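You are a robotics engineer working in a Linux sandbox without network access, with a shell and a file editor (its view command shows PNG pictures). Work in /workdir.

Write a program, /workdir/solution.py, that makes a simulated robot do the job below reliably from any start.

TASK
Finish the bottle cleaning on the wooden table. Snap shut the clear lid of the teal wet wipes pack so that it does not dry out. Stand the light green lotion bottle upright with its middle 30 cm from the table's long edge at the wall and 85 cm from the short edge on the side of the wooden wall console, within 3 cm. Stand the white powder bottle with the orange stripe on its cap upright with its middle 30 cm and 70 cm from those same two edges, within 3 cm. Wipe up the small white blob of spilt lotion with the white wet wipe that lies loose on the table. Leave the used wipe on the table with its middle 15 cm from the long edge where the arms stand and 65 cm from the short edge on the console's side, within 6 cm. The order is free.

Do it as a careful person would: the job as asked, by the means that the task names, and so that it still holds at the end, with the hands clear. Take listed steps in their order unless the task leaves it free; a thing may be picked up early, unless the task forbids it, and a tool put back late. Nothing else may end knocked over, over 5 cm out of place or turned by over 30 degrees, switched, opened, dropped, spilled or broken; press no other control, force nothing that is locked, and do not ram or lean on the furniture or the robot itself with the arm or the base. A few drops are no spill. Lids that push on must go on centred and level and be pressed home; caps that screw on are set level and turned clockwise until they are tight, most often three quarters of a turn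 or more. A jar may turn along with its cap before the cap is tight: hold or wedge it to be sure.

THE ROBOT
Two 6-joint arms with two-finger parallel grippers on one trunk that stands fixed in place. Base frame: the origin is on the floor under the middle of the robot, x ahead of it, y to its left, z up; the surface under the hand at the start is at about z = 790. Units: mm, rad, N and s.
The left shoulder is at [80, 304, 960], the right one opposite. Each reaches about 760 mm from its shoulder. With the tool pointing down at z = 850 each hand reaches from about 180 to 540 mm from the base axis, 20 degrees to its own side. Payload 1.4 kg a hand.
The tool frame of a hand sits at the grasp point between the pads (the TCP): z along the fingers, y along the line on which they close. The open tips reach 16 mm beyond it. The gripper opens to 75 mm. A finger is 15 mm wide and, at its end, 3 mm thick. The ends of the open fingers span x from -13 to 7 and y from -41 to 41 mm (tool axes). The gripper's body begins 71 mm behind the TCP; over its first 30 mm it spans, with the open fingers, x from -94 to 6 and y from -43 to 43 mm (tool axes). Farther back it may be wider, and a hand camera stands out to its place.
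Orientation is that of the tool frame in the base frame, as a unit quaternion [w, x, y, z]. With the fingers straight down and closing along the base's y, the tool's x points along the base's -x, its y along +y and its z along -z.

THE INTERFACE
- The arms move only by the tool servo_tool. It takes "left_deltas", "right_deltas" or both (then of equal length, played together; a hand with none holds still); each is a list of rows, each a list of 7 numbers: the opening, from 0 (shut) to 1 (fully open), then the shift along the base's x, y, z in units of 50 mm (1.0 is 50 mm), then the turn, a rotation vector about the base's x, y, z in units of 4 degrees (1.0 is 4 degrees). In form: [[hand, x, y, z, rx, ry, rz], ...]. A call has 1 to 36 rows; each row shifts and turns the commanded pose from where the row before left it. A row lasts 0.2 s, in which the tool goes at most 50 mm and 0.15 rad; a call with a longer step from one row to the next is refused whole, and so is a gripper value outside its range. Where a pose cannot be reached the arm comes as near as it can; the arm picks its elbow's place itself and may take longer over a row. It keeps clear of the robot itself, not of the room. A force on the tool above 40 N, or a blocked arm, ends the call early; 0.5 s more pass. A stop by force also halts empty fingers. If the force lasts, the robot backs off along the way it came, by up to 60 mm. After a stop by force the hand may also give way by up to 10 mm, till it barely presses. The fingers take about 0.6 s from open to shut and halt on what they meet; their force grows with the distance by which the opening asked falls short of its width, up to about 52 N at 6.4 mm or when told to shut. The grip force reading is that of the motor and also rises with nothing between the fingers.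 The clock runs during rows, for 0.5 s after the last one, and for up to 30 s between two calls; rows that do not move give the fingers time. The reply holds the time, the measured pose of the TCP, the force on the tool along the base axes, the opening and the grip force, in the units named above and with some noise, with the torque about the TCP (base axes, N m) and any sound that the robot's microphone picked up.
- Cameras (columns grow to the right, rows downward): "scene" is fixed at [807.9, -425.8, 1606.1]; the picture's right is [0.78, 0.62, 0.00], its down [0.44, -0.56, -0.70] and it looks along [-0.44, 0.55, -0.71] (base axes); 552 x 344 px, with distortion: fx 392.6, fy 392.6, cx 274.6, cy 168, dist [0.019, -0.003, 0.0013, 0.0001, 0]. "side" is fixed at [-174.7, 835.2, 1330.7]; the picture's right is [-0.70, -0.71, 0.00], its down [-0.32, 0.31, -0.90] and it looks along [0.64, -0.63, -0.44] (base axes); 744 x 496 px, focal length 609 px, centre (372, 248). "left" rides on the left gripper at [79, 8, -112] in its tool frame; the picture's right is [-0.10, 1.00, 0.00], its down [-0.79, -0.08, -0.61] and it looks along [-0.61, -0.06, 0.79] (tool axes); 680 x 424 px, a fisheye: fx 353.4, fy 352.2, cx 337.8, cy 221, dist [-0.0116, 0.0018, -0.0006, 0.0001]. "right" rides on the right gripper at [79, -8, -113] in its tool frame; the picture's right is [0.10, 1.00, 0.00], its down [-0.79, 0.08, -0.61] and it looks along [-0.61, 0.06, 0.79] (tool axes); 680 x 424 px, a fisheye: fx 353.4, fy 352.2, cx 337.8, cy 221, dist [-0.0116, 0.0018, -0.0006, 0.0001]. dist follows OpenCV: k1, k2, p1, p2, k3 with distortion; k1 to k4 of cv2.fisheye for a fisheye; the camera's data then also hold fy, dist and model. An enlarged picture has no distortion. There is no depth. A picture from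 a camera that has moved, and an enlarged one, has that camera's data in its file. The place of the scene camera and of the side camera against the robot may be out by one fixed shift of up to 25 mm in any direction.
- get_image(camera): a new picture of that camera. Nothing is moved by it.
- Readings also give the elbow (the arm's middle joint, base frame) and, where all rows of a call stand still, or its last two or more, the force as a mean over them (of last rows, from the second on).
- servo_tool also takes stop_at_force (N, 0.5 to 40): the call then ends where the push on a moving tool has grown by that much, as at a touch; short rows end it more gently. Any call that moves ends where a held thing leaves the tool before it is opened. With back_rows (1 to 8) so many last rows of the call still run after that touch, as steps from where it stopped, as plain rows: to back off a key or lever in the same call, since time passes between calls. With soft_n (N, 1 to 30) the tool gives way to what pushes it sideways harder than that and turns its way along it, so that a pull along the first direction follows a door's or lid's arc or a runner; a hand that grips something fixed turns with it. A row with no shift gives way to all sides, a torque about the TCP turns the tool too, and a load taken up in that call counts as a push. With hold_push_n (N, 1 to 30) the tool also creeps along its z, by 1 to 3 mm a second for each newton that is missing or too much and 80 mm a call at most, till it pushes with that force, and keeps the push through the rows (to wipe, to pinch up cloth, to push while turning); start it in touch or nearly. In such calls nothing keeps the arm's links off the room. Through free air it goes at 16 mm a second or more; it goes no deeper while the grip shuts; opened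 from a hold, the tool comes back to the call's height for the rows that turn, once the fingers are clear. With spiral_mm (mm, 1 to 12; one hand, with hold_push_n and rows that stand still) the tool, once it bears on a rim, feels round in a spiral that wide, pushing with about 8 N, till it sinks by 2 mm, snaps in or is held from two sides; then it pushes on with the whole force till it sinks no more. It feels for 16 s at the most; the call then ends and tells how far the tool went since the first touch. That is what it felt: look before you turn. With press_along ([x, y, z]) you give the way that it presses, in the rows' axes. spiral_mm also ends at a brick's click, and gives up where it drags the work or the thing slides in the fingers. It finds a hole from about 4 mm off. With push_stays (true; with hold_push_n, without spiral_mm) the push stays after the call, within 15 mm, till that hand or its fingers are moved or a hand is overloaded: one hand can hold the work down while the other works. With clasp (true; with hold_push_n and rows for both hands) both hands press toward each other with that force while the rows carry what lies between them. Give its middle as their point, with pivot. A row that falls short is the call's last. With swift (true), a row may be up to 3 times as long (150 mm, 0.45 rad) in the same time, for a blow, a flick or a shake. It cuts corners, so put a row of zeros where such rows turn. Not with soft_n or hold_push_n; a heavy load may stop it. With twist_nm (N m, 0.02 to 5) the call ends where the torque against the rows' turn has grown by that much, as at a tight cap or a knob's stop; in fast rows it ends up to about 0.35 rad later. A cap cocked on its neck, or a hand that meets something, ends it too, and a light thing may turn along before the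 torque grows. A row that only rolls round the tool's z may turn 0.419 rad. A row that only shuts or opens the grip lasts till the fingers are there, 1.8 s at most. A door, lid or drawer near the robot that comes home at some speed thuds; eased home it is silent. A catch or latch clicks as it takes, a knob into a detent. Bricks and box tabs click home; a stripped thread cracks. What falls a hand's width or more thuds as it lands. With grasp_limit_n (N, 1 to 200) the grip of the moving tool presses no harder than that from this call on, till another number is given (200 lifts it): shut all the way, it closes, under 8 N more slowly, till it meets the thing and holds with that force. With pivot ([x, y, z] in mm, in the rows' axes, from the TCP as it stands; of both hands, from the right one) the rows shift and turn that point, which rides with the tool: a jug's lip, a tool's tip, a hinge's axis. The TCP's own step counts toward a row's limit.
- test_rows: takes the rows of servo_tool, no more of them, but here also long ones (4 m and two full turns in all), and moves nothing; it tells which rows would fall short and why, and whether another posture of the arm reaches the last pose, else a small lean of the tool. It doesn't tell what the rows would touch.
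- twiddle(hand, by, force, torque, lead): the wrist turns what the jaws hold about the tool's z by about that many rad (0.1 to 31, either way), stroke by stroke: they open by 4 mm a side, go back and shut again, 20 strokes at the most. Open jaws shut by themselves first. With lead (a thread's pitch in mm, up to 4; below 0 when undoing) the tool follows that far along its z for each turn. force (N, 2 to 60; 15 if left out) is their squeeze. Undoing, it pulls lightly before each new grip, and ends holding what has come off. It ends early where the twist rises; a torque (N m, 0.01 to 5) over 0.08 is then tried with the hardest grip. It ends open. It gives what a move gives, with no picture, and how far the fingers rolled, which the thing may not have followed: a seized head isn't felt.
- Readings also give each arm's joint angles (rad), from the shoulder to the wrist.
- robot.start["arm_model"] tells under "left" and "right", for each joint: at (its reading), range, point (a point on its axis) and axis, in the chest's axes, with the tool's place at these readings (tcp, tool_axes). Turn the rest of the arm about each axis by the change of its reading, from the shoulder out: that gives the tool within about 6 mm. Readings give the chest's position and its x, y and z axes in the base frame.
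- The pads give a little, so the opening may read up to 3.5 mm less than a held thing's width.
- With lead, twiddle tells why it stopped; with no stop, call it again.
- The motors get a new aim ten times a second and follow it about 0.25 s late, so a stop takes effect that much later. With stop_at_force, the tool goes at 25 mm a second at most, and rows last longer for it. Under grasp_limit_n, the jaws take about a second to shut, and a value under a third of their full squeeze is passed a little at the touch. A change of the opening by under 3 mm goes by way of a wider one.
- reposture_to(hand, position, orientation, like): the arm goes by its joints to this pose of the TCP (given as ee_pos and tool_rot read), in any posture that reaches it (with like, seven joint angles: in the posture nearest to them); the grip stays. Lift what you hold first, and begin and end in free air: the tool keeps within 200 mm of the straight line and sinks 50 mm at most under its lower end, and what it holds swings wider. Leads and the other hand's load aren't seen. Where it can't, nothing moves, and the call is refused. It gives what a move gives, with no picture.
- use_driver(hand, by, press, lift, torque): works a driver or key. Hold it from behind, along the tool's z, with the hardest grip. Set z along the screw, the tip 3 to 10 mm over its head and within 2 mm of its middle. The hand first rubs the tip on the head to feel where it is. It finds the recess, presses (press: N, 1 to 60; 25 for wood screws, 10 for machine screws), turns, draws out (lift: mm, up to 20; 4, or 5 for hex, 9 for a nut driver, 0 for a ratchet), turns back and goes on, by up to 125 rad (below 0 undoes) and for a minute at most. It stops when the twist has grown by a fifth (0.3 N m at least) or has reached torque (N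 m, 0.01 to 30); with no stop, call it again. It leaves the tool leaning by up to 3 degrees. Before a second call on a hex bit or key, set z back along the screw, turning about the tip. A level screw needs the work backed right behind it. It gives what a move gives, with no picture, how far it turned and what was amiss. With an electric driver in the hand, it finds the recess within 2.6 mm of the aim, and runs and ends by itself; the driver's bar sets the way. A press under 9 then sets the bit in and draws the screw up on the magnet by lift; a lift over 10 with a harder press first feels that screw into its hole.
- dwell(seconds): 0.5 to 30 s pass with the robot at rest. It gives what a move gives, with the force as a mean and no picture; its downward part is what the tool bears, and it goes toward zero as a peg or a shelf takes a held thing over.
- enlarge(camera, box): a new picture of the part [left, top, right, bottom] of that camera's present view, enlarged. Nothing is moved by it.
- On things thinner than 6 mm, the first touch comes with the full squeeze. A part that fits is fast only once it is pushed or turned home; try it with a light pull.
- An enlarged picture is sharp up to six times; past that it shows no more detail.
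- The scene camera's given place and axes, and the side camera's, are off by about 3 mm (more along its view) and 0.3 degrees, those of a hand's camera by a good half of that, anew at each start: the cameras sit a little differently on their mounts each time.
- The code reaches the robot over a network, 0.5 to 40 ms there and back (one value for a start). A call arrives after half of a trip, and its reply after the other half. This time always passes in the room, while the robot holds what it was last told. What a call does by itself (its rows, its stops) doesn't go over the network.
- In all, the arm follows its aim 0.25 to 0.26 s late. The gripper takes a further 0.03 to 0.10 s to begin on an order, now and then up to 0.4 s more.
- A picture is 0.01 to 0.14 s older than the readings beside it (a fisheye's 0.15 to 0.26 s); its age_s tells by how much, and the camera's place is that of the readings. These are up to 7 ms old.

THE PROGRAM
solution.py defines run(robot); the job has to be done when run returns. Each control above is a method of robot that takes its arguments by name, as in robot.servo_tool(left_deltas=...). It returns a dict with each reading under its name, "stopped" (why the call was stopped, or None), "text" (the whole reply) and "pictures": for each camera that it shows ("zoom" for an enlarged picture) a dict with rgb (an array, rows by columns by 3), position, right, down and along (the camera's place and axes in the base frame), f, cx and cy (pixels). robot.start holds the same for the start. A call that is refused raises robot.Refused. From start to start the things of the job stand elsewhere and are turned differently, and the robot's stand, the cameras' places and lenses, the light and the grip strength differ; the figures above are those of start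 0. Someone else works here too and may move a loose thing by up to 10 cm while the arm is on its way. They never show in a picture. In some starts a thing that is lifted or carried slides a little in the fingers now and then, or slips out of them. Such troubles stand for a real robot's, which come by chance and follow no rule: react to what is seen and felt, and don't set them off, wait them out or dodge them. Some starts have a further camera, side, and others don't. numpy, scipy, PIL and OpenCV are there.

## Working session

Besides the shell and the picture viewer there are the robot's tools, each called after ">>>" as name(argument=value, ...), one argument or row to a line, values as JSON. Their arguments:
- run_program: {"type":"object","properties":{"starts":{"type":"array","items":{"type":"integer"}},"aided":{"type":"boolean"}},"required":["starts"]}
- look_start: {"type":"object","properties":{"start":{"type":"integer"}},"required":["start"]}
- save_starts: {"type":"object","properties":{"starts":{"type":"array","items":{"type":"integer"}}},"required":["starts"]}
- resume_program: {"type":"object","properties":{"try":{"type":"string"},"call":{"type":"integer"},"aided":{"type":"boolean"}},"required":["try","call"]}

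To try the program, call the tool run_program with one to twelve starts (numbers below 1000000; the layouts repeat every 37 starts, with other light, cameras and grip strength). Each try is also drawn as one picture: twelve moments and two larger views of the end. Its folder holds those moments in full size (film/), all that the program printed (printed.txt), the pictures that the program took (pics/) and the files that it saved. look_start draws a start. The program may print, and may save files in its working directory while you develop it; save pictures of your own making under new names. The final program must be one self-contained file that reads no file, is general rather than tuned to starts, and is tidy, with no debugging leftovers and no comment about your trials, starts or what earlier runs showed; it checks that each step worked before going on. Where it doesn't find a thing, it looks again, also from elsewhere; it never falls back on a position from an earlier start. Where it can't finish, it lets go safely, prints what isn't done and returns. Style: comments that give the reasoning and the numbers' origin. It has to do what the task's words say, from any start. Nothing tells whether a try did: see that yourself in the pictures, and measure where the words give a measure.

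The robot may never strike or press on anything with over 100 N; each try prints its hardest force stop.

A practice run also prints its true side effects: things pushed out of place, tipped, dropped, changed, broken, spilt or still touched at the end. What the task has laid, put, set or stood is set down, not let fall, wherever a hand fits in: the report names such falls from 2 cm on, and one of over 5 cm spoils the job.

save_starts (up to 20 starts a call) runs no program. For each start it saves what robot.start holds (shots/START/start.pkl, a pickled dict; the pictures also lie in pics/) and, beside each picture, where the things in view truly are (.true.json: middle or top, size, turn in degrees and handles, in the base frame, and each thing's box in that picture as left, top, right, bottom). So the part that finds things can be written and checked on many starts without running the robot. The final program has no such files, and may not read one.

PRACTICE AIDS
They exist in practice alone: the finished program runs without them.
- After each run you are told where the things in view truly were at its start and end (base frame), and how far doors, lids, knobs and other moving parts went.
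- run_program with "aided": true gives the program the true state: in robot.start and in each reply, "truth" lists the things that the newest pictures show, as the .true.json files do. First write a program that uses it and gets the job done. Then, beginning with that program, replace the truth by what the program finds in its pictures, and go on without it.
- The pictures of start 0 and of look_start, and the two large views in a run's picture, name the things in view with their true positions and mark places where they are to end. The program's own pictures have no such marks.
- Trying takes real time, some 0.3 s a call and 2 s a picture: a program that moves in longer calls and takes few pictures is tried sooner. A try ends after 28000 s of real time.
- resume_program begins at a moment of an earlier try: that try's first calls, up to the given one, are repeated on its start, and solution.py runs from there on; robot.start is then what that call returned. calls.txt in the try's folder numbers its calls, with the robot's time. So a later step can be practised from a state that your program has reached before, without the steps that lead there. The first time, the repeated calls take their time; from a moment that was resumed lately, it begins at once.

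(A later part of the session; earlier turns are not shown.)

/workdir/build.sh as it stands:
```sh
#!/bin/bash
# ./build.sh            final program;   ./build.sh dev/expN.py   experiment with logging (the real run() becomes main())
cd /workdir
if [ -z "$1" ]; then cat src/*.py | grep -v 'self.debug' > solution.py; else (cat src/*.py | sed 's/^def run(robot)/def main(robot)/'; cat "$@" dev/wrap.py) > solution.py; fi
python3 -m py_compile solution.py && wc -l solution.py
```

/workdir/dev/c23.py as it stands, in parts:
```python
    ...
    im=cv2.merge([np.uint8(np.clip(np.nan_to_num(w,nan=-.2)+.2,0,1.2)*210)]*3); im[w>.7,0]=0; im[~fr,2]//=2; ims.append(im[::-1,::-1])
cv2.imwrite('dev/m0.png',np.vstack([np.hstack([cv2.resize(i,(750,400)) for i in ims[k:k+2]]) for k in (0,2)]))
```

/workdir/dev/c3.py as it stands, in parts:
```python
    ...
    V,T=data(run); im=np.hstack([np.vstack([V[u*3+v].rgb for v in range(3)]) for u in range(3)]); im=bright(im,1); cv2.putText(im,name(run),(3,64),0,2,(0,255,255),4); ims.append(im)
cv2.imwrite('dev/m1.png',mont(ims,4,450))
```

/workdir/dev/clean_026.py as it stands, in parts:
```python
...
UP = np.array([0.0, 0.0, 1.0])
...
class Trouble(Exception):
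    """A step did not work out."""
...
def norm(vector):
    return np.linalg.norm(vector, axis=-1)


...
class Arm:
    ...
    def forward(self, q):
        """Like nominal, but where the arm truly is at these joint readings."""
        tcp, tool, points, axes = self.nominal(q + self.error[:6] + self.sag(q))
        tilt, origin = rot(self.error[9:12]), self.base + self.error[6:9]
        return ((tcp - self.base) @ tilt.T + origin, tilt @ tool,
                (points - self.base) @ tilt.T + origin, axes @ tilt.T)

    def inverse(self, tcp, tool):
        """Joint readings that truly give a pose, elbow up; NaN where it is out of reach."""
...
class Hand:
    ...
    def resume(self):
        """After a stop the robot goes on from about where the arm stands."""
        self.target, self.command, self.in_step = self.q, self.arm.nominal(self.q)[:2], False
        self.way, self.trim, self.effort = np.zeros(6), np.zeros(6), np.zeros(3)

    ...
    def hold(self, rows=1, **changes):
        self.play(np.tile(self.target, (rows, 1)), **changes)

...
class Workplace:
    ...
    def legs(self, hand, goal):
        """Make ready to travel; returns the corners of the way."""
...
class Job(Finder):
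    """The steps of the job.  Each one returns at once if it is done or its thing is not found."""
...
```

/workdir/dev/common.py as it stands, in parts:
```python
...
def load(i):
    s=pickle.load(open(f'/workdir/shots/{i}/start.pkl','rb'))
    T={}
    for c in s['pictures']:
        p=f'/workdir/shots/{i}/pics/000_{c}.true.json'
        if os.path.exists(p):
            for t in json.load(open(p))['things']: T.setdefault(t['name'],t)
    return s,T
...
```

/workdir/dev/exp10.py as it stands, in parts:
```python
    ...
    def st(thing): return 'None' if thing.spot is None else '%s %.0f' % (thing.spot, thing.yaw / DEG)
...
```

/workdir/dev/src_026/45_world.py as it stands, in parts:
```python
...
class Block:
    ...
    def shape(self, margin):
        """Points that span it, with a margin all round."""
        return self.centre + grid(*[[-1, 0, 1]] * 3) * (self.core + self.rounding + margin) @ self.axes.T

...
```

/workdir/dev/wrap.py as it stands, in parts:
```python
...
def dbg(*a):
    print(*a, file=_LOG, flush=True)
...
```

>>> run_program(
  starts=[646522,775135,25405,777950,453019,497531,607681,277607,942387,55387,270062,371100],
)

```text
start 646522: the program ran to its end; ended at 368 s after 197 calls; force stops 0; side effects: none; picture: runs/026_start646522/film.png
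truly, at the start (base frame, mm): wipes lid middle [489.0, -321.0, 845.0], turned to 163.2 degrees (shut 0.0, open 172.0); lotion bottle middle [322.0, 485.0, 877.0], turned -90.0 degrees; wooden table top [650.0, 300.0, 790.0], turned -90.0 degrees; powder bottle middle [482.0, 491.0, 863.0], turned -90.0 degrees; wet wipe middle [374.0, -16.0, 794.0], its own corners [[313.0, 9.0, 793.0], [433.0, -4.0, 790.0], [438.0, 36.0, 790.0], [328.0, 25.0, 790.0]], 49% lying open; flip lid middle [322.0, 485.0, 969.0], turned to -0.0 degrees (shut 0.0, open 150.0); wet wipes pack middle [497.0, -258.0, 812.0], turned -7.0 degrees; bottle cap middle [482.0, 491.0, 940.0], turned -90.0 degrees
truly, at the end (base frame, mm): wipes lid middle [497.0, -257.0, 837.0], turned to -0.0 degrees (shut 0.0, open 172.0); lotion bottle middle [745.0, 399.0, 877.0], turned -168.0 degrees; wooden table top [650.0, 300.0, 790.0], turned -90.0 degrees; powder bottle middle [749.0, 250.0, 863.0], turned 178.0 degrees; wet wipe middle [393.0, 197.0, 796.0], its own corners [[359.0, 228.0, 790.0], [424.0, 172.0, 791.0], [431.0, 194.0, 790.0], [380.0, 223.0, 790.0]], 32% lying open; wet wipes pack middle [497.0, -258.0, 812.0], turned -7.0 degrees
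truly, parts that move: wipes lid turns from 0 (shut) to 172 (open) degrees: 163.2 at the start, -0 to 163.2 on the way, -0 at the end; flip lid turns from 0 (shut) to 150 (open) degrees: -0 at the start, -0 to -0 on the way, -0 at the end
Done.

start 775135: the program ran to its end; ended at 489 s after 249 calls; force stops 0; side effects: none; picture: runs/026_start775135/film.png
truly, at the start (base frame, mm): wipes lid middle [489.0, -421.0, 845.0], turned to 163.2 degrees (shut 0.0, open 172.0); lotion bottle middle [335.0, 177.0, 877.0], turned -90.0 degrees; wooden table top [650.0, 200.0, 790.0], turned -90.0 degrees; powder bottle middle [559.0, 146.0, 863.0], turned -90.0 degrees; wet wipe middle [374.0, -116.0, 794.0], its own corners [[313.0, -91.0, 793.0], [433.0, -104.0, 790.0], [438.0, -64.0, 790.0], [328.0, -75.0, 790.0]], 49% lying open; flip lid middle [335.0, 177.0, 969.0], turned to -0.0 degrees (shut 0.0, open 150.0); bottle cap middle [559.0, 146.0, 940.0], turned -90.0 degrees; wet wipes pack middle [497.0, -358.0, 812.0], turned -7.0 degrees
truly, at the end (base frame, mm): wipes lid middle [497.0, -357.0, 837.0], turned to -0.0 degrees (shut 0.0, open 172.0); lotion bottle middle [745.0, 301.0, 877.0], turned -13.0 degrees; wooden table top [650.0, 200.0, 790.0], turned -90.0 degrees; powder bottle middle [742.0, 154.0, 863.0], turned -19.0 degrees; wet wipe middle [404.0, 99.0, 796.0], its own corners [[367.0, 93.0, 790.0], [423.0, 133.0, 796.0], [427.0, 133.0, 790.0], [365.0, 101.0, 790.0]], 28% lying open; wet wipes pack middle [497.0, -358.0, 812.0], turned -7.0 degrees
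truly, parts that move: wipes lid turns from 0 (shut) to 172 (open) degrees: 163.2 at the start, -0 to 163.2 on the way, -0 at the end; flip lid turns from 0 (shut) to 150 (open) degrees: -0 at the start, -0 to -0 on the way, -0 at the end
Done.

start 25405: the program ran to its end; ended at 420 s after 223 calls; force stops 0; side effects: none; picture: runs/026_start25405/film.png
truly, at the start (base frame, mm): wipes lid middle [439.0, -471.0, 845.0], turned to 163.2 degrees (shut 0.0, open 172.0); lotion bottle middle [294.0, 173.0, 877.0], turned -90.0 degrees; wooden table top [600.0, 150.0, 790.0], turned -90.0 degrees; powder bottle middle [475.0, 91.0, 863.0], turned -90.0 degrees; wet wipe middle [324.0, -166.0, 794.0], its own corners [[263.0, -141.0, 793.0], [383.0, -154.0, 790.0], [388.0, -114.0, 790.0], [278.0, -125.0, 790.0]], 49% lying open; flip lid middle [294.0, 173.0, 969.0], turned to -0.0 degrees (shut 0.0, open 150.0); bottle cap middle [475.0, 91.0, 940.0], turned -90.0 degrees; wet wipes pack middle [447.0, -408.0, 812.0], turned -7.0 degrees
truly, at the end (base frame, mm): wipes lid middle [447.0, -407.0, 837.0], turned to -0.0 degrees (shut 0.0, open 172.0); lotion bottle middle [697.0, 250.0, 877.0], turned -17.0 degrees; wooden table top [600.0, 150.0, 790.0], turned -90.0 degrees; powder bottle middle [697.0, 98.0, 863.0], turned -21.0 degrees; wet wipe middle [356.0, 44.0, 796.0], its own corners [[326.0, 30.0, 790.0], [372.0, 76.0, 790.0], [355.0, 94.0, 790.0], [323.0, 46.0, 790.0]], 28% lying open; wet wipes pack middle [447.0, -408.0, 812.0], turned -7.0 degrees
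truly, parts that move: wipes lid turns from 0 (shut) to 172 (open) degrees: 163.2 at the start, -0 to 163.2 on the way, -0 at the end; flip lid turns from 0 (shut) to 150 (open) degrees: -0 at the start, -0 to -0 on the way, -0 at the end
Done.

start 777950: the program ran to its end; ended at 439 s after 235 calls; force stops 0; side effects: none; picture: runs/026_start777950/film.png
truly, at the start (base frame, mm): wipes lid middle [489.0, -421.0, 845.0], turned to 163.2 degrees (shut 0.0, open 172.0); lotion bottle middle [437.0, 278.0, 877.0], turned -90.0 degrees; wooden table top [650.0, 200.0, 790.0], turned -90.0 degrees; powder bottle middle [617.0, 138.0, 863.0], turned -90.0 degrees; wet wipe middle [374.0, -116.0, 794.0], its own corners [[313.0, -91.0, 793.0], [433.0, -104.0, 790.0], [438.0, -64.0, 790.0], [328.0, -75.0, 790.0]], 49% lying open; flip lid middle [437.0, 278.0, 969.0], turned to -0.0 degrees (shut 0.0, open 150.0); wet wipes pack middle [497.0, -358.0, 812.0], turned -7.0 degrees; bottle cap middle [617.0, 138.0, 940.0], turned -90.0 degrees
truly, at the end (base frame, mm): wipes lid middle [497.0, -357.0, 837.0], turned to -0.0 degrees (shut 0.0, open 172.0); lotion bottle middle [746.0, 300.0, 877.0], turned -2.0 degrees; wooden table top [650.0, 200.0, 790.0], turned -90.0 degrees; powder bottle middle [741.0, 153.0, 863.0], turned -17.0 degrees; wet wipe middle [403.0, 98.0, 797.0], its own corners [[378.0, 101.0, 790.0], [418.0, 128.0, 796.0], [422.0, 130.0, 790.0], [374.0, 97.0, 795.0]], 28% lying open; wet wipes pack middle [497.0, -358.0, 812.0], turned -7.0 degrees
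truly, parts that move: wipes lid turns from 0 (shut) to 172 (open) degrees: 163.2 at the start, -0 to 163.2 on the way, -0 at the end; flip lid turns from 0 (shut) to 150 (open) degrees: -0 at the start, -0 to -0 on the way, -0 at the end
Done.

start 453019: the program ran to its end; ended at 367 s after 203 calls; force stops 0; side effects: none; picture: runs/026_start453019/film.png
truly, at the start (base frame, mm): wipes lid middle [439.0, -471.0, 845.0], turned to 163.2 degrees (shut 0.0, open 172.0); lotion bottle middle [338.0, 8.0, 877.0], turned -90.0 degrees; wooden table top [600.0, 150.0, 790.0], turned -90.0 degrees; powder bottle middle [560.0, 43.0, 863.0], turned -90.0 degrees; wet wipe middle [324.0, -166.0, 794.0], its own corners [[263.0, -141.0, 793.0], [383.0, -154.0, 790.0], [388.0, -114.0, 790.0], [278.0, -125.0, 790.0]], 49% lying open; flip lid middle [338.0, 8.0, 969.0], turned to -0.0 degrees (shut 0.0, open 150.0); bottle cap middle [560.0, 43.0, 940.0], turned -90.0 degrees; wet wipes pack middle [447.0, -408.0, 812.0], turned -7.0 degrees
truly, at the end (base frame, mm): wipes lid middle [447.0, -407.0, 837.0], turned to -0.0 degrees (shut 0.0, open 172.0); lotion bottle middle [697.0, 250.0, 877.0], turned -6.0 degrees; wooden table top [600.0, 150.0, 790.0], turned -90.0 degrees; powder bottle middle [696.0, 100.0, 863.0], turned -17.0 degrees; wet wipe middle [355.0, 51.0, 797.0], its own corners [[313.0, 41.0, 790.0], [380.0, 90.0, 798.0], [353.0, 101.0, 790.0], [317.0, 49.0, 790.0]], 25% lying open; wet wipes pack middle [447.0, -408.0, 812.0], turned -7.0 degrees
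truly, parts that move: wipes lid turns from 0 (shut) to 172 (open) degrees: 163.2 at the start, -0 to 163.2 on the way, -0 at the end; flip lid turns from 0 (shut) to 150 (open) degrees: -0 at the start, -0 to -0 on the way, -0 at the end
Done.

start 497531: the program ran to its end; ended at 369 s after 191 calls; force stops 0; side effects: none; picture: runs/026_start497531/film.png
truly, at the start (base frame, mm): wipes lid middle [439.0, -471.0, 845.0], turned to 163.2 degrees (shut 0.0, open 172.0); lotion bottle middle [310.0, 165.0, 877.0], turned -90.0 degrees; wooden table top [600.0, 150.0, 790.0], turned -90.0 degrees; powder bottle middle [395.0, 161.0, 863.0], turned -90.0 degrees; wet wipe middle [324.0, -166.0, 794.0], its own corners [[263.0, -141.0, 793.0], [383.0, -154.0, 790.0], [388.0, -114.0, 790.0], [278.0, -125.0, 790.0]], 49% lying open; flip lid middle [310.0, 165.0, 969.0], turned to -0.0 degrees (shut 0.0, open 150.0); bottle cap middle [395.0, 161.0, 940.0], turned -90.0 degrees; wet wipes pack middle [447.0, -408.0, 812.0], turned -7.0 degrees
truly, at the end (base frame, mm): wipes lid middle [447.0, -407.0, 837.0], turned to -0.0 degrees (shut 0.0, open 172.0); lotion bottle middle [695.0, 250.0, 877.0], turned -18.0 degrees; wooden table top [600.0, 150.0, 790.0], turned -90.0 degrees; powder bottle middle [698.0, 100.0, 863.0], turned -25.0 degrees; wet wipe middle [346.0, 49.0, 797.0], its own corners [[310.0, 18.0, 790.0], [381.0, 85.0, 790.0], [369.0, 97.0, 790.0], [317.0, 44.0, 790.0]], 26% lying open; wet wipes pack middle [447.0, -408.0, 812.0], turned -7.0 degrees
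truly, parts that move: wipes lid turns from 0 (shut) to 172 (open) degrees: 163.2 at the start, -0 to 163.2 on the way, -0 at the end; flip lid turns from 0 (shut) to 150 (open) degrees: -0 at the start, -0 to -0 on the way, -0 at the end
Done.

start 607681: the program ran to its end; ended at 380 s after 201 calls; force stops 0; side effects: none; picture: runs/026_start607681/film.png
truly, at the start (base frame, mm): wipes lid middle [439.0, -421.0, 845.0], turned to 163.2 degrees (shut 0.0, open 172.0); lotion bottle middle [280.0, 75.0, 877.0], turned -90.0 degrees; wooden table top [600.0, 200.0, 790.0], turned -90.0 degrees; powder bottle middle [403.0, 168.0, 863.0], turned -90.0 degrees; wet wipe middle [324.0, -116.0, 794.0], its own corners [[263.0, -91.0, 793.0], [383.0, -104.0, 790.0], [388.0, -64.0, 790.0], [278.0, -75.0, 790.0]], 49% lying open; flip lid middle [280.0, 75.0, 969.0], turned to -0.0 degrees (shut 0.0, open 150.0); bottle cap middle [403.0, 168.0, 940.0], turned -90.0 degrees; wet wipes pack middle [447.0, -358.0, 812.0], turned -7.0 degrees
truly, at the end (base frame, mm): wipes lid middle [447.0, -357.0, 837.0], turned to -0.0 degrees (shut 0.0, open 172.0); lotion bottle middle [695.0, 299.0, 877.0], turned 1.0 degrees; wooden table top [600.0, 200.0, 790.0], turned -90.0 degrees; powder bottle middle [700.0, 150.0, 863.0], turned -11.0 degrees; wet wipe middle [352.0, 100.0, 799.0], its own corners [[328.0, 99.0, 791.0], [386.0, 132.0, 794.0], [368.0, 132.0, 792.0], [319.0, 106.0, 790.0]], 22% lying open; wet wipes pack middle [447.0, -358.0, 812.0], turned -7.0 degrees; flip lid middle [695.0, 299.0, 969.0], turned to -0.0 degrees (shut 0.0, open 150.0)
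truly, parts that move: wipes lid turns from 0 (shut) to 172 (open) degrees: 163.2 at the start, -0 to 163.2 on the way, -0 at the end; flip lid turns from 0 (shut) to 150 (open) degrees: -0 at the start, -0 to -0 on the way, -0 at the end
Done.

start 277607: the program ran to its end; ended at 392 s after 215 calls; force stops 0; side effects: none; picture: runs/026_start277607/film.png
truly, at the start (base frame, mm): wipes lid middle [439.0, -421.0, 845.0], turned to 163.2 degrees (shut 0.0, open 172.0); lotion bottle middle [363.0, 106.0, 877.0], turned -90.0 degrees; wooden table top [600.0, 200.0, 790.0], turned -90.0 degrees; powder bottle middle [451.0, 153.0, 863.0], turned -90.0 degrees; wet wipe middle [324.0, -116.0, 794.0], its own corners [[263.0, -91.0, 793.0], [383.0, -104.0, 790.0], [388.0, -64.0, 790.0], [278.0, -75.0, 790.0]], 49% lying open; flip lid middle [363.0, 106.0, 969.0], turned to -0.0 degrees (shut 0.0, open 150.0); bottle cap middle [451.0, 153.0, 940.0], turned -90.0 degrees; wet wipes pack middle [447.0, -358.0, 812.0], turned -7.0 degrees
truly, at the end (base frame, mm): wipes lid middle [447.0, -357.0, 837.0], turned to -0.0 degrees (shut 0.0, open 172.0); lotion bottle middle [697.0, 298.0, 877.0], turned -8.0 degrees; wooden table top [600.0, 200.0, 790.0], turned -90.0 degrees; powder bottle middle [698.0, 152.0, 863.0], turned -13.0 degrees; wet wipe middle [355.0, 100.0, 798.0], its own corners [[324.0, 77.0, 790.0], [377.0, 131.0, 796.0], [364.0, 136.0, 790.0], [325.0, 85.0, 790.0]], 24% lying open; wet wipes pack middle [447.0, -358.0, 812.0], turned -7.0 degrees; flip lid middle [697.0, 298.0, 969.0], turned to -0.0 degrees (shut 0.0, open 150.0)
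truly, parts that move: wipes lid turns from 0 (shut) to 172 (open) degrees: 163.2 at the start, -0 to 163.2 on the way, -0 at the end; flip lid turns from 0 (shut) to 150 (open) degrees: -0 at the start, -0 to -0 on the way, -0 at the end
Done.

start 942387: the program ran to its end; ended at 364 s after 193 calls; force stops 0; side effects: none; picture: runs/026_start942387/film.png
truly, at the start (base frame, mm): wipes lid middle [439.0, -421.0, 845.0], turned to 163.2 degrees (shut 0.0, open 172.0); lotion bottle middle [385.0, 159.0, 877.0], turned -90.0 degrees; wooden table top [600.0, 200.0, 790.0], turned -90.0 degrees; powder bottle middle [541.0, 111.0, 863.0], turned -90.0 degrees; wet wipe middle [324.0, -116.0, 794.0], its own corners [[263.0, -91.0, 793.0], [383.0, -104.0, 790.0], [388.0, -64.0, 790.0], [278.0, -75.0, 790.0]], 49% lying open; flip lid middle [385.0, 159.0, 969.0], turned to -0.0 degrees (shut 0.0, open 150.0); bottle cap middle [541.0, 111.0, 940.0], turned -90.0 degrees; wet wipes pack middle [447.0, -358.0, 812.0], turned -7.0 degrees
truly, at the end (base frame, mm): wipes lid middle [447.0, -357.0, 837.0], turned to -0.0 degrees (shut 0.0, open 172.0); lotion bottle middle [696.0, 300.0, 877.0], turned -25.0 degrees; wooden table top [600.0, 200.0, 790.0], turned -90.0 degrees; powder bottle middle [699.0, 153.0, 863.0], turned -33.0 degrees; wet wipe middle [354.0, 98.0, 797.0], its own corners [[309.0, 72.0, 792.0], [374.0, 144.0, 792.0], [354.0, 149.0, 790.0], [321.0, 95.0, 790.0]], 26% lying open; wet wipes pack middle [447.0, -358.0, 812.0], turned -7.0 degrees
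truly, parts that move: wipes lid turns from 0 (shut) to 172 (open) degrees: 163.2 at the start, -0 to 163.2 on the way, -0 at the end; flip lid turns from 0 (shut) to 150 (open) degrees: -0 at the start, -0 to -0 on the way, -0 at the end
Done.

start 55387: the program ran to its end; ended at 427 s after 229 calls; force stops 0; side effects: none; picture: runs/026_start55387/film.png
truly, at the start (base frame, mm): wipes lid middle [489.0, -421.0, 845.0], turned to 163.2 degrees (shut 0.0, open 172.0); lotion bottle middle [442.0, 220.0, 877.0], turned -90.0 degrees; wooden table top [650.0, 200.0, 790.0], turned -90.0 degrees; powder bottle middle [608.0, 196.0, 863.0], turned -90.0 degrees; wet wipe middle [374.0, -116.0, 794.0], its own corners [[313.0, -91.0, 793.0], [433.0, -104.0, 790.0], [438.0, -64.0, 790.0], [328.0, -75.0, 790.0]], 49% lying open; flip lid middle [442.0, 220.0, 969.0], turned to -0.0 degrees (shut 0.0, open 150.0); wet wipes pack middle [497.0, -358.0, 812.0], turned -7.0 degrees; bottle cap middle [608.0, 196.0, 940.0], turned -90.0 degrees
truly, at the end (base frame, mm): wipes lid middle [497.0, -357.0, 837.0], turned to -0.0 degrees (shut 0.0, open 172.0); lotion bottle middle [747.0, 299.0, 877.0], turned -24.0 degrees; wooden table top [650.0, 200.0, 790.0], turned -90.0 degrees; powder bottle middle [750.0, 152.0, 863.0], turned -15.0 degrees; wet wipe middle [400.0, 102.0, 796.0], its own corners [[357.0, 97.0, 792.0], [420.0, 135.0, 790.0], [415.0, 137.0, 790.0], [363.0, 100.0, 796.0]], 30% lying open; wet wipes pack middle [497.0, -358.0, 812.0], turned -7.0 degrees
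truly, parts that move: wipes lid turns from 0 (shut) to 172 (open) degrees: 163.2 at the start, -0 to 163.2 on the way, -0 at the end; flip lid turns from 0 (shut) to 150 (open) degrees: -0 at the start, -0 to -0 on the way, -0 at the end
Done.

start 270062: the program ran to its end; ended at 395 s after 213 calls; force stops 0; side effects: none; picture: runs/026_start270062/film.png
truly, at the start (base frame, mm): wipes lid middle [489.0, -421.0, 845.0], turned to 163.2 degrees (shut 0.0, open 172.0); lotion bottle middle [310.0, 164.0, 877.0], turned -90.0 degrees; wooden table top [650.0, 200.0, 790.0], turned -90.0 degrees; powder bottle middle [516.0, 282.0, 863.0], turned -90.0 degrees; wet wipe middle [374.0, -116.0, 794.0], its own corners [[313.0, -91.0, 793.0], [433.0, -104.0, 790.0], [438.0, -64.0, 790.0], [328.0, -75.0, 790.0]], 49% lying open; flip lid middle [310.0, 164.0, 969.0], turned to -0.0 degrees (shut 0.0, open 150.0); bottle cap middle [516.0, 282.0, 940.0], turned -90.0 degrees; wet wipes pack middle [497.0, -358.0, 812.0], turned -7.0 degrees
truly, at the end (base frame, mm): wipes lid middle [497.0, -357.0, 837.0], turned to -0.0 degrees (shut 0.0, open 172.0); lotion bottle middle [744.0, 301.0, 877.0], turned -25.0 degrees; wooden table top [650.0, 200.0, 790.0], turned -90.0 degrees; powder bottle middle [744.0, 152.0, 863.0], turned -13.0 degrees; wet wipe middle [401.0, 101.0, 798.0], its own corners [[356.0, 86.0, 790.0], [432.0, 135.0, 791.0], [431.0, 147.0, 790.0], [364.0, 96.0, 790.0]], 28% lying open; wet wipes pack middle [497.0, -358.0, 812.0], turned -7.0 degrees
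truly, parts that move: wipes lid turns from 0 (shut) to 172 (open) degrees: 163.2 at the start, -0 to 163.2 on the way, -0 at the end; flip lid turns from 0 (shut) to 150 (open) degrees: -0 at the start, -0 to -0 on the way, -0 at the end
Done.

start 371100: the program ran to its end; ended at 395 s after 217 calls; force stops 0; side effects: none; picture: runs/026_start371100/film.png
truly, at the start (base frame, mm): wipes lid middle [489.0, -521.0, 845.0], turned to 163.2 degrees (shut 0.0, open 172.0); lotion bottle middle [472.0, 12.0, 877.0], turned -90.0 degrees; wooden table top [650.0, 100.0, 790.0], turned -90.0 degrees; powder bottle middle [520.0, 124.0, 863.0], turned -90.0 degrees; wet wipe middle [374.0, -216.0, 794.0], its own corners [[313.0, -191.0, 793.0], [433.0, -204.0, 790.0], [438.0, -164.0, 790.0], [328.0, -175.0, 790.0]], 49% lying open; flip lid middle [472.0, 12.0, 969.0], turned to -0.0 degrees (shut 0.0, open 150.0); bottle cap middle [520.0, 124.0, 940.0], turned -90.0 degrees; wet wipes pack middle [497.0, -458.0, 812.0], turned -7.0 degrees
truly, at the end (base frame, mm): wipes lid middle [497.0, -457.0, 837.0], turned to -0.0 degrees (shut 0.0, open 172.0); lotion bottle middle [753.0, 197.0, 877.0], turned -12.0 degrees; wooden table top [650.0, 100.0, 790.0], turned -90.0 degrees; powder bottle middle [755.0, 49.0, 863.0], turned -24.0 degrees; wet wipe middle [399.0, -8.0, 797.0], its own corners [[369.0, -21.0, 790.0], [426.0, 22.0, 791.0], [438.0, 34.0, 790.0], [352.0, -3.0, 790.0]], 29% lying open; wet wipes pack middle [497.0, -458.0, 812.0], turned -7.0 degrees
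truly, parts that move: wipes lid turns from 0 (shut) to 172 (open) degrees: 163.2 at the start, -0 to 163.2 on the way, -0 at the end; flip lid turns from 0 (shut) to 150 (open) degrees: -0 at the start, -0 to -0 on the way, -0 at the end
Done.
```

```bash
cd /workdir; ls runs/026_start646522/pics | tail -12; tail -15 runs/026_start646522/calls.txt | cut -c1-200; cat runs/026_start646522/pics/$(ls runs/026_start646522/pics | grep json | tail -1) | head -c 700
```

```text
208_zoom.json
208_zoom.png
210_left.json
210_left.png
214_left.json
214_left.png
219_zoom.json
219_zoom.png
221_left.json
221_left.png
223_scene.json
223_scene.png
183 351.2 s enlarge
184 352.3 s dwell
185 352.3 s get_image
186 354.2 s servo_tool
187 355.4 s servo_tool
188 356.4 s dwell
189 356.4 s get_image
190 358.7 s servo_tool
191 360.6 s servo_tool
192 363.4 s servo_tool
193 363.4 s enlarge
194 364.4 s dwell
195 364.4 s get_image
196 368.2 s servo_tool
197 368.2 s get_image
{"position": [840.1, 744.0, 1456.6], "right": [-0.7915, 0.6111, 0.0], "down": [0.3804, 0.4927, -0.7827], "along": [-0.4783, -0.6195, -0.6224], "f": 356.5, "cx": 274.6, "cy": 168.0, "fy": 356.6, "dist": [0.019, -0.003, 0.0013, 0.0001, 0], "model": "radial", "age_s": 0.044}
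```

View /workdir/runs/026_start371100/film.png

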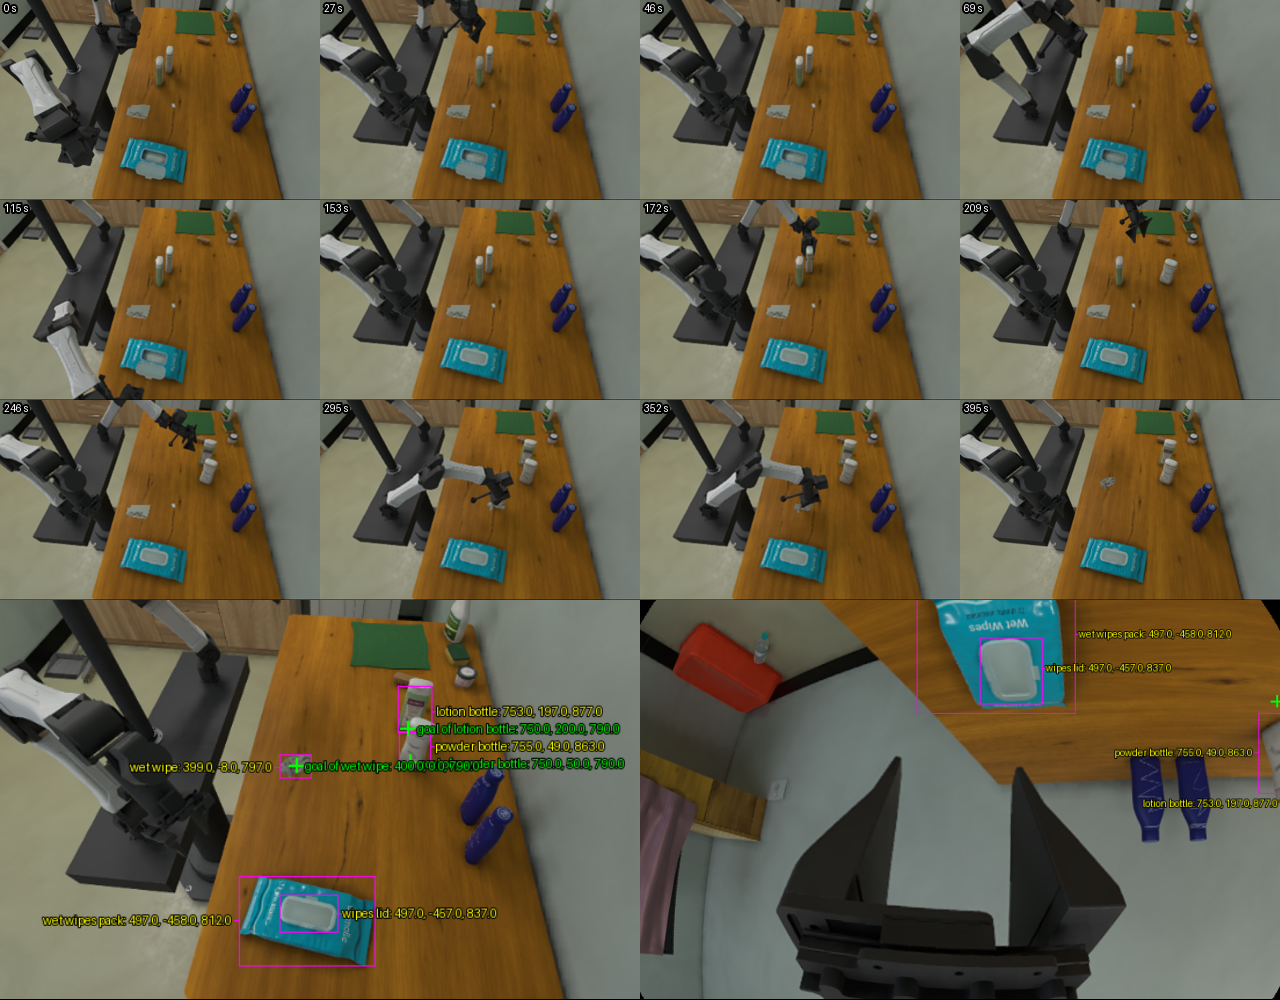

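```bash
cd /workdir; cat > dev/c24.py <<'E'
import glob,sys,cv2,numpy as np
Z=[];S=[]
for r in sorted(glob.glob('/workdir/runs/%s_*'%sys.argv[1])):
    n=r.split('start')[1]
    z=cv2.imread(sorted(glob.glob(r+'/pics/*_zoom.png'))[-2]); k=500/max(z.shape[:2]); z=cv2.resize(z,None,fx=k*.76,fy=k*.76,interpolation=cv2.INTER_AREA)
    c=np.zeros((380,380,3),np.uint8); c[:z.shape[0],:z.shape[1]]=z[:380,:380]; c=cv2.convertScaleAbs(c,alpha=1.3); cv2.putText(c,n,(4,16),0,.6,(0,255,255),1); Z.append(c)
    s=cv2.convertScaleAbs(cv2.imread(sorted(glob.glob(r+'/pics/*_scene.png'))[-1]),alpha=1.3); s=cv2.resize(s,(552,344)); cv2.putText(s,n,(4,16),0,.6,(0,255,255),1); S.append(s)
def m(L,k):
    L=L+[0*L[0]]*(-len(L)%k); return np.vstack([np.hstack(L[i:i+k]) for i in range(0,len(L),k)])
cv2.imwrite('dev/m0.png',m(Z,4)); cv2.imwrite('dev/m1.png',m(S,3))
E
python3 dev/c24.py 026
```

```text
(no output)
```

View /workdir/dev/m0.png

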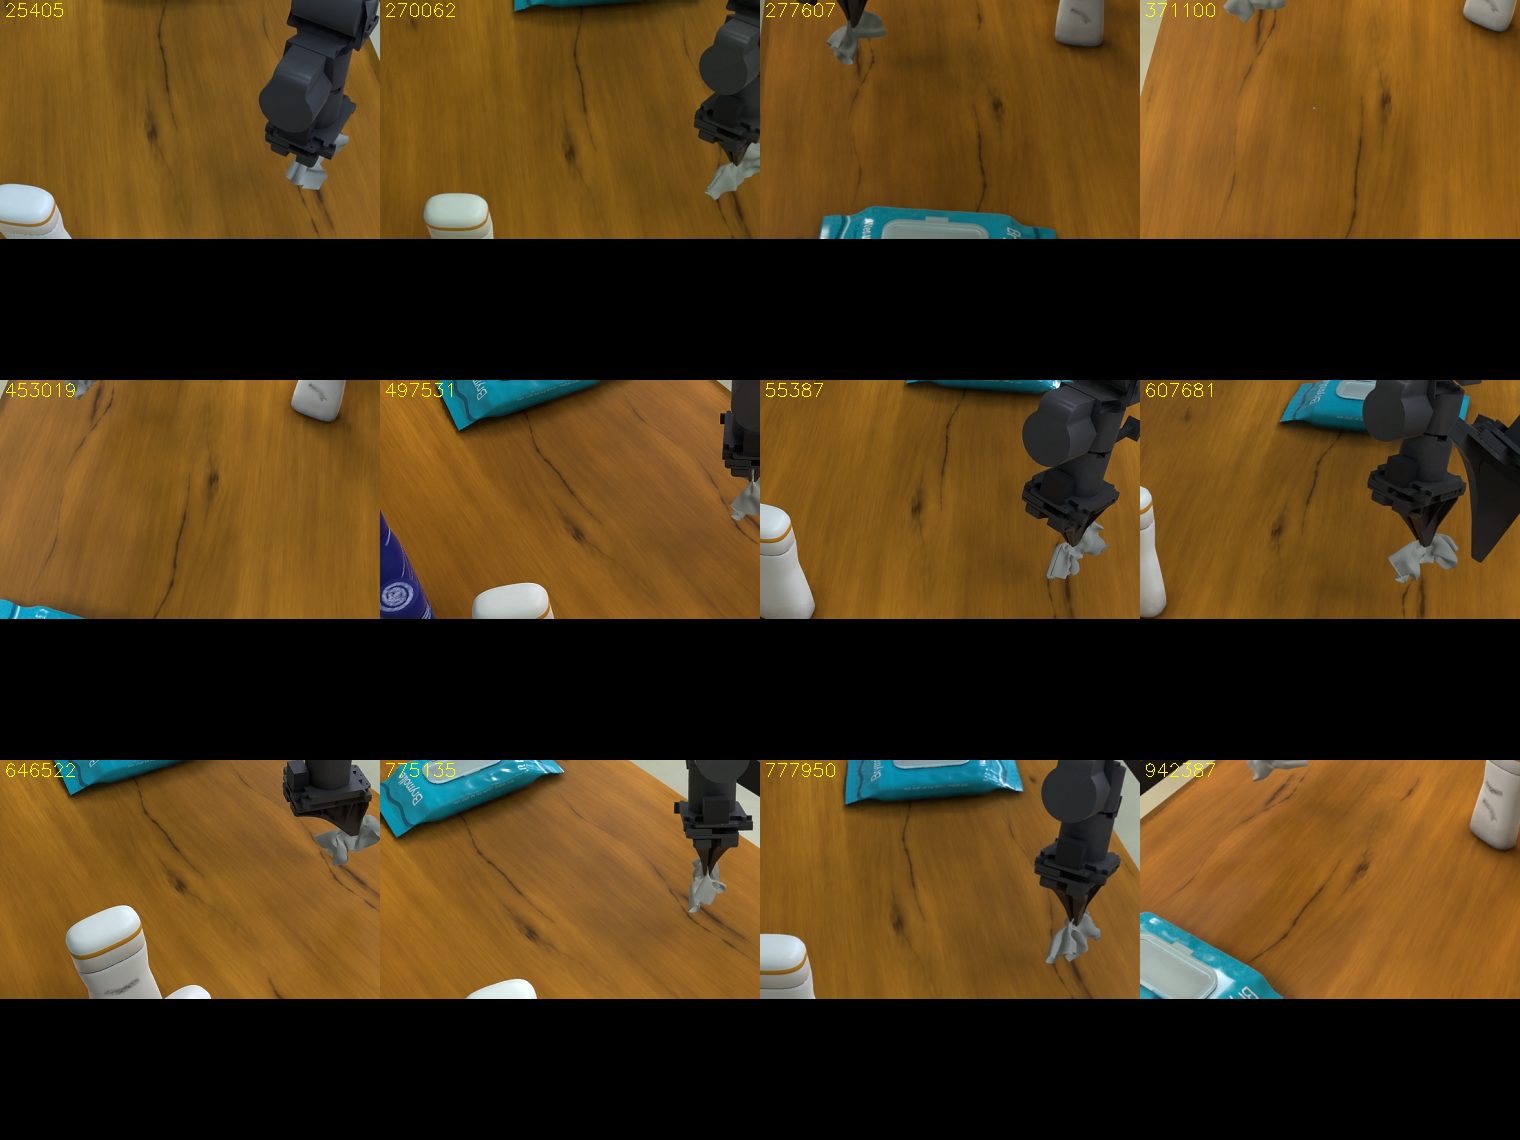

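View /workdir/dev/m1.png

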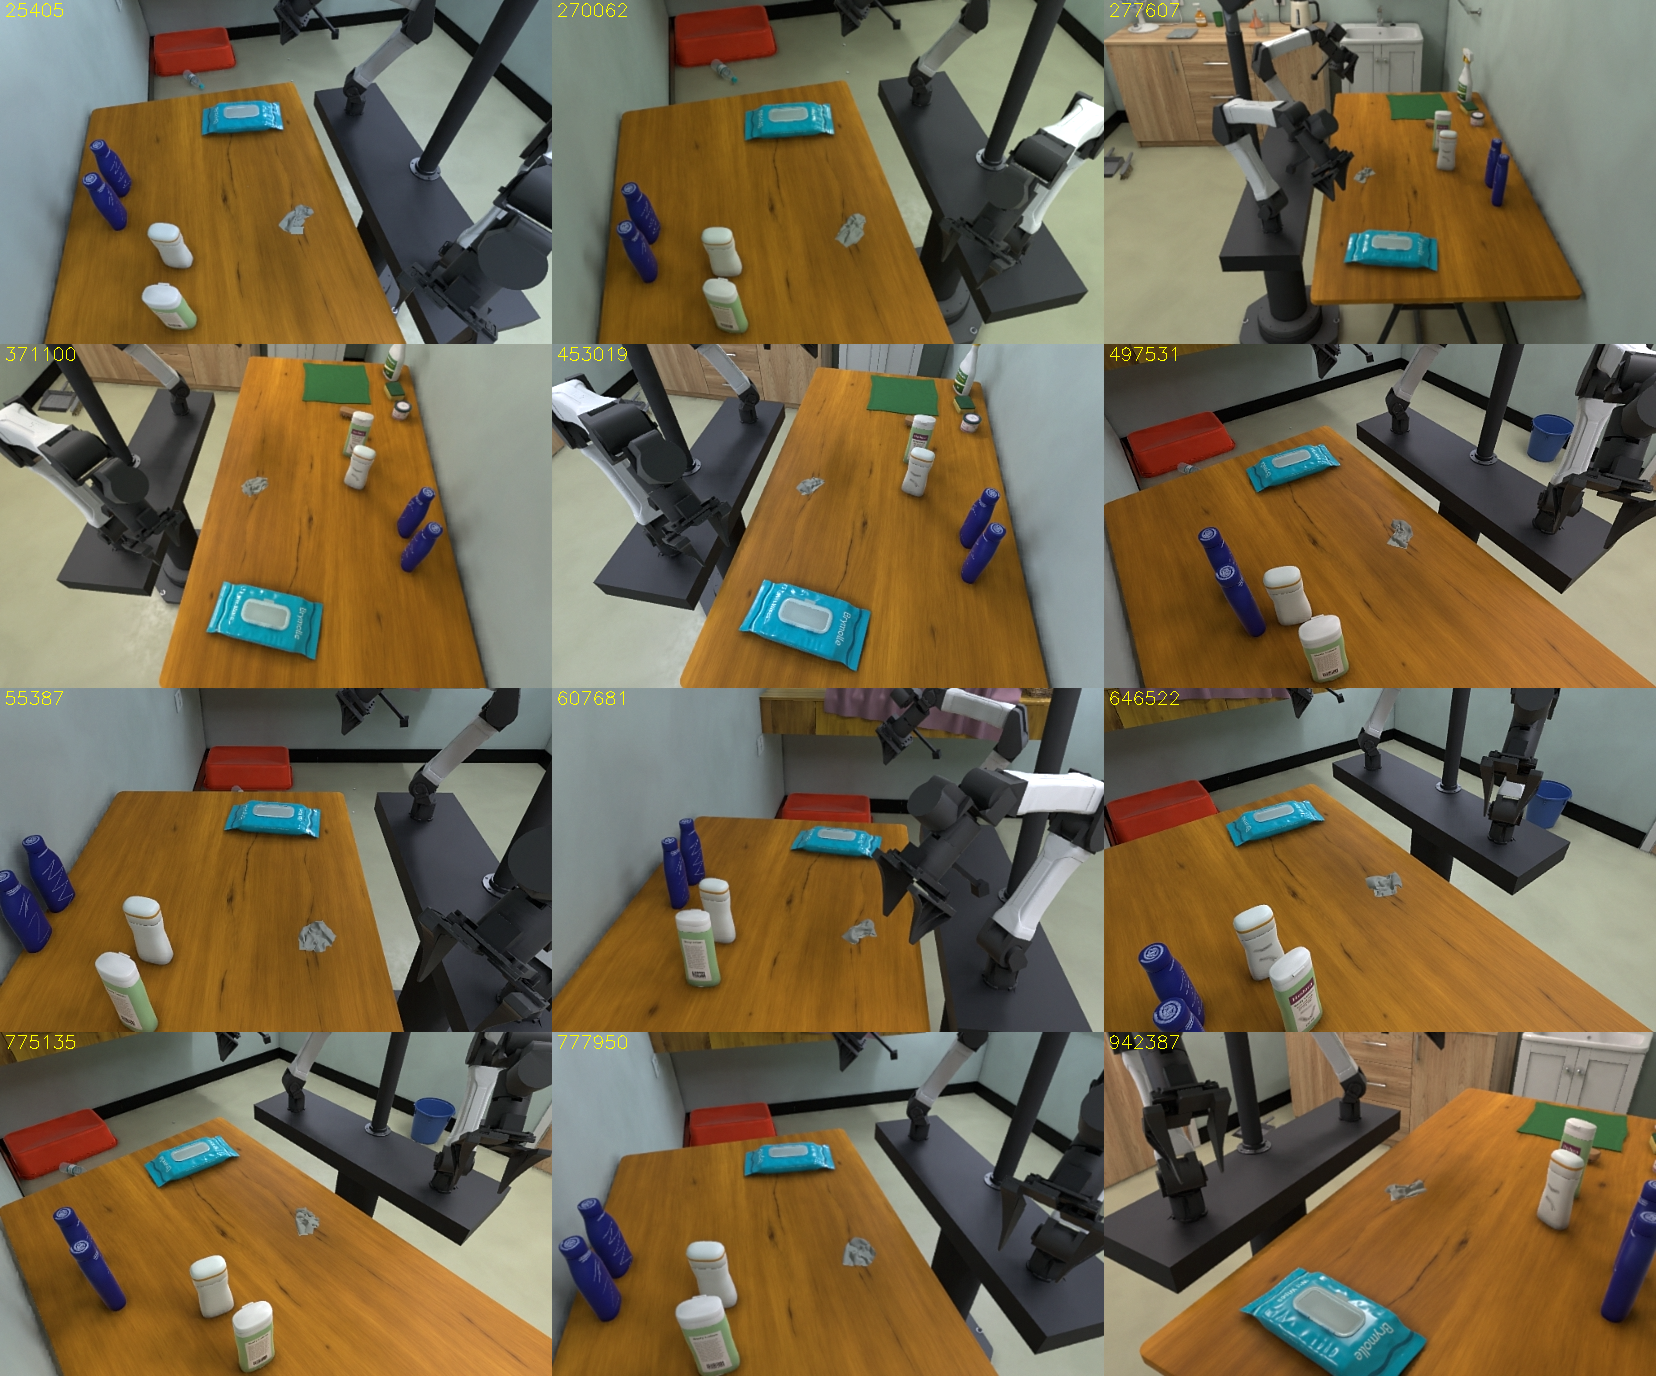

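```bash
cd /workdir; python3 - <<'E'
import pickle,glob,numpy as np
# did anything ever move before my hands touched it (aided runs)?
n=0
for r in sorted(glob.glob('/workdir/runs/02[1-5]_*')):
    try: st,log=pickle.load(open(r+'/log.pkl','rb'))
    except Exception as e: continue
    n+=1; first={t['name']:t['centre'] for t in st['truth'] if 'centre' in t and t['name'] in('powder bottle','wet wipe','wet wipes pack')}
    for l in log:
        if l[2].get('time_s',0)>125: break
        for t in l[2].get('truth',[]):
            if t['name'] in first and np.linalg.norm(np.subtract(t['centre'],first[t['name']]))>15: print(r,l[2].get('time_s'),t['name']); first[t['name']]=t['centre']
print(n,'runs checked')
E
cat > dev/exp13.py <<'E'


_exp10 = experiment
def experiment(robot):
    """fault injection: let go of one bottle while carrying it and of the wipe once"""
    global MOST_RUBS
    MOST_RUBS = 3
    k = int(abs(robot.start['pictures']['scene']['position'][0]) * 10)
    state = dict(bottles=0, brings=0); dbg('variant', k % 2, k % 3)
    carry, bring = Job.carry, Job.bring_wipe
    def carry2(job, bottle, hand, legs):
        state['bottles'] += 1
        if state['bottles'] != 1 + k % 2: return carry(job, bottle, hand, legs)
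        carry(job, bottle, hand, [legs[0][:25]])
        hand.hold(5, opening=0.85); dbg('DROP', bottle.name)
        hand.resume(); hand.opening = 0; raise Trouble('injected slip')
    def bring2(job, hand, posture):
        state['brings'] += 1
        if state['brings'] != (1, 1, 2)[k % 3]: return bring(job, hand, posture)
        if k % 3 == 1:      # over the spill
            bring(job, hand, posture)
        else:               # half way
            bring(job, hand, (hand.arm.inverse(hand.arm.forward(hand.target)[0] + UP * 68, hand.arm.forward(hand.target)[1]) + posture) / 2)
        hand.hold(6, opening=0.6); hand.hold(3); hand.hold(5, opening=0); dbg('DROP wipe', hand.width)
        return bring(job, hand, posture)
    Job.carry, Job.bring_wipe = carry2, bring2
    _exp10(robot)
E
./build.sh dev/exp10.py dev/exp13.py
```

```text
35 runs checked
1803 solution.py
```

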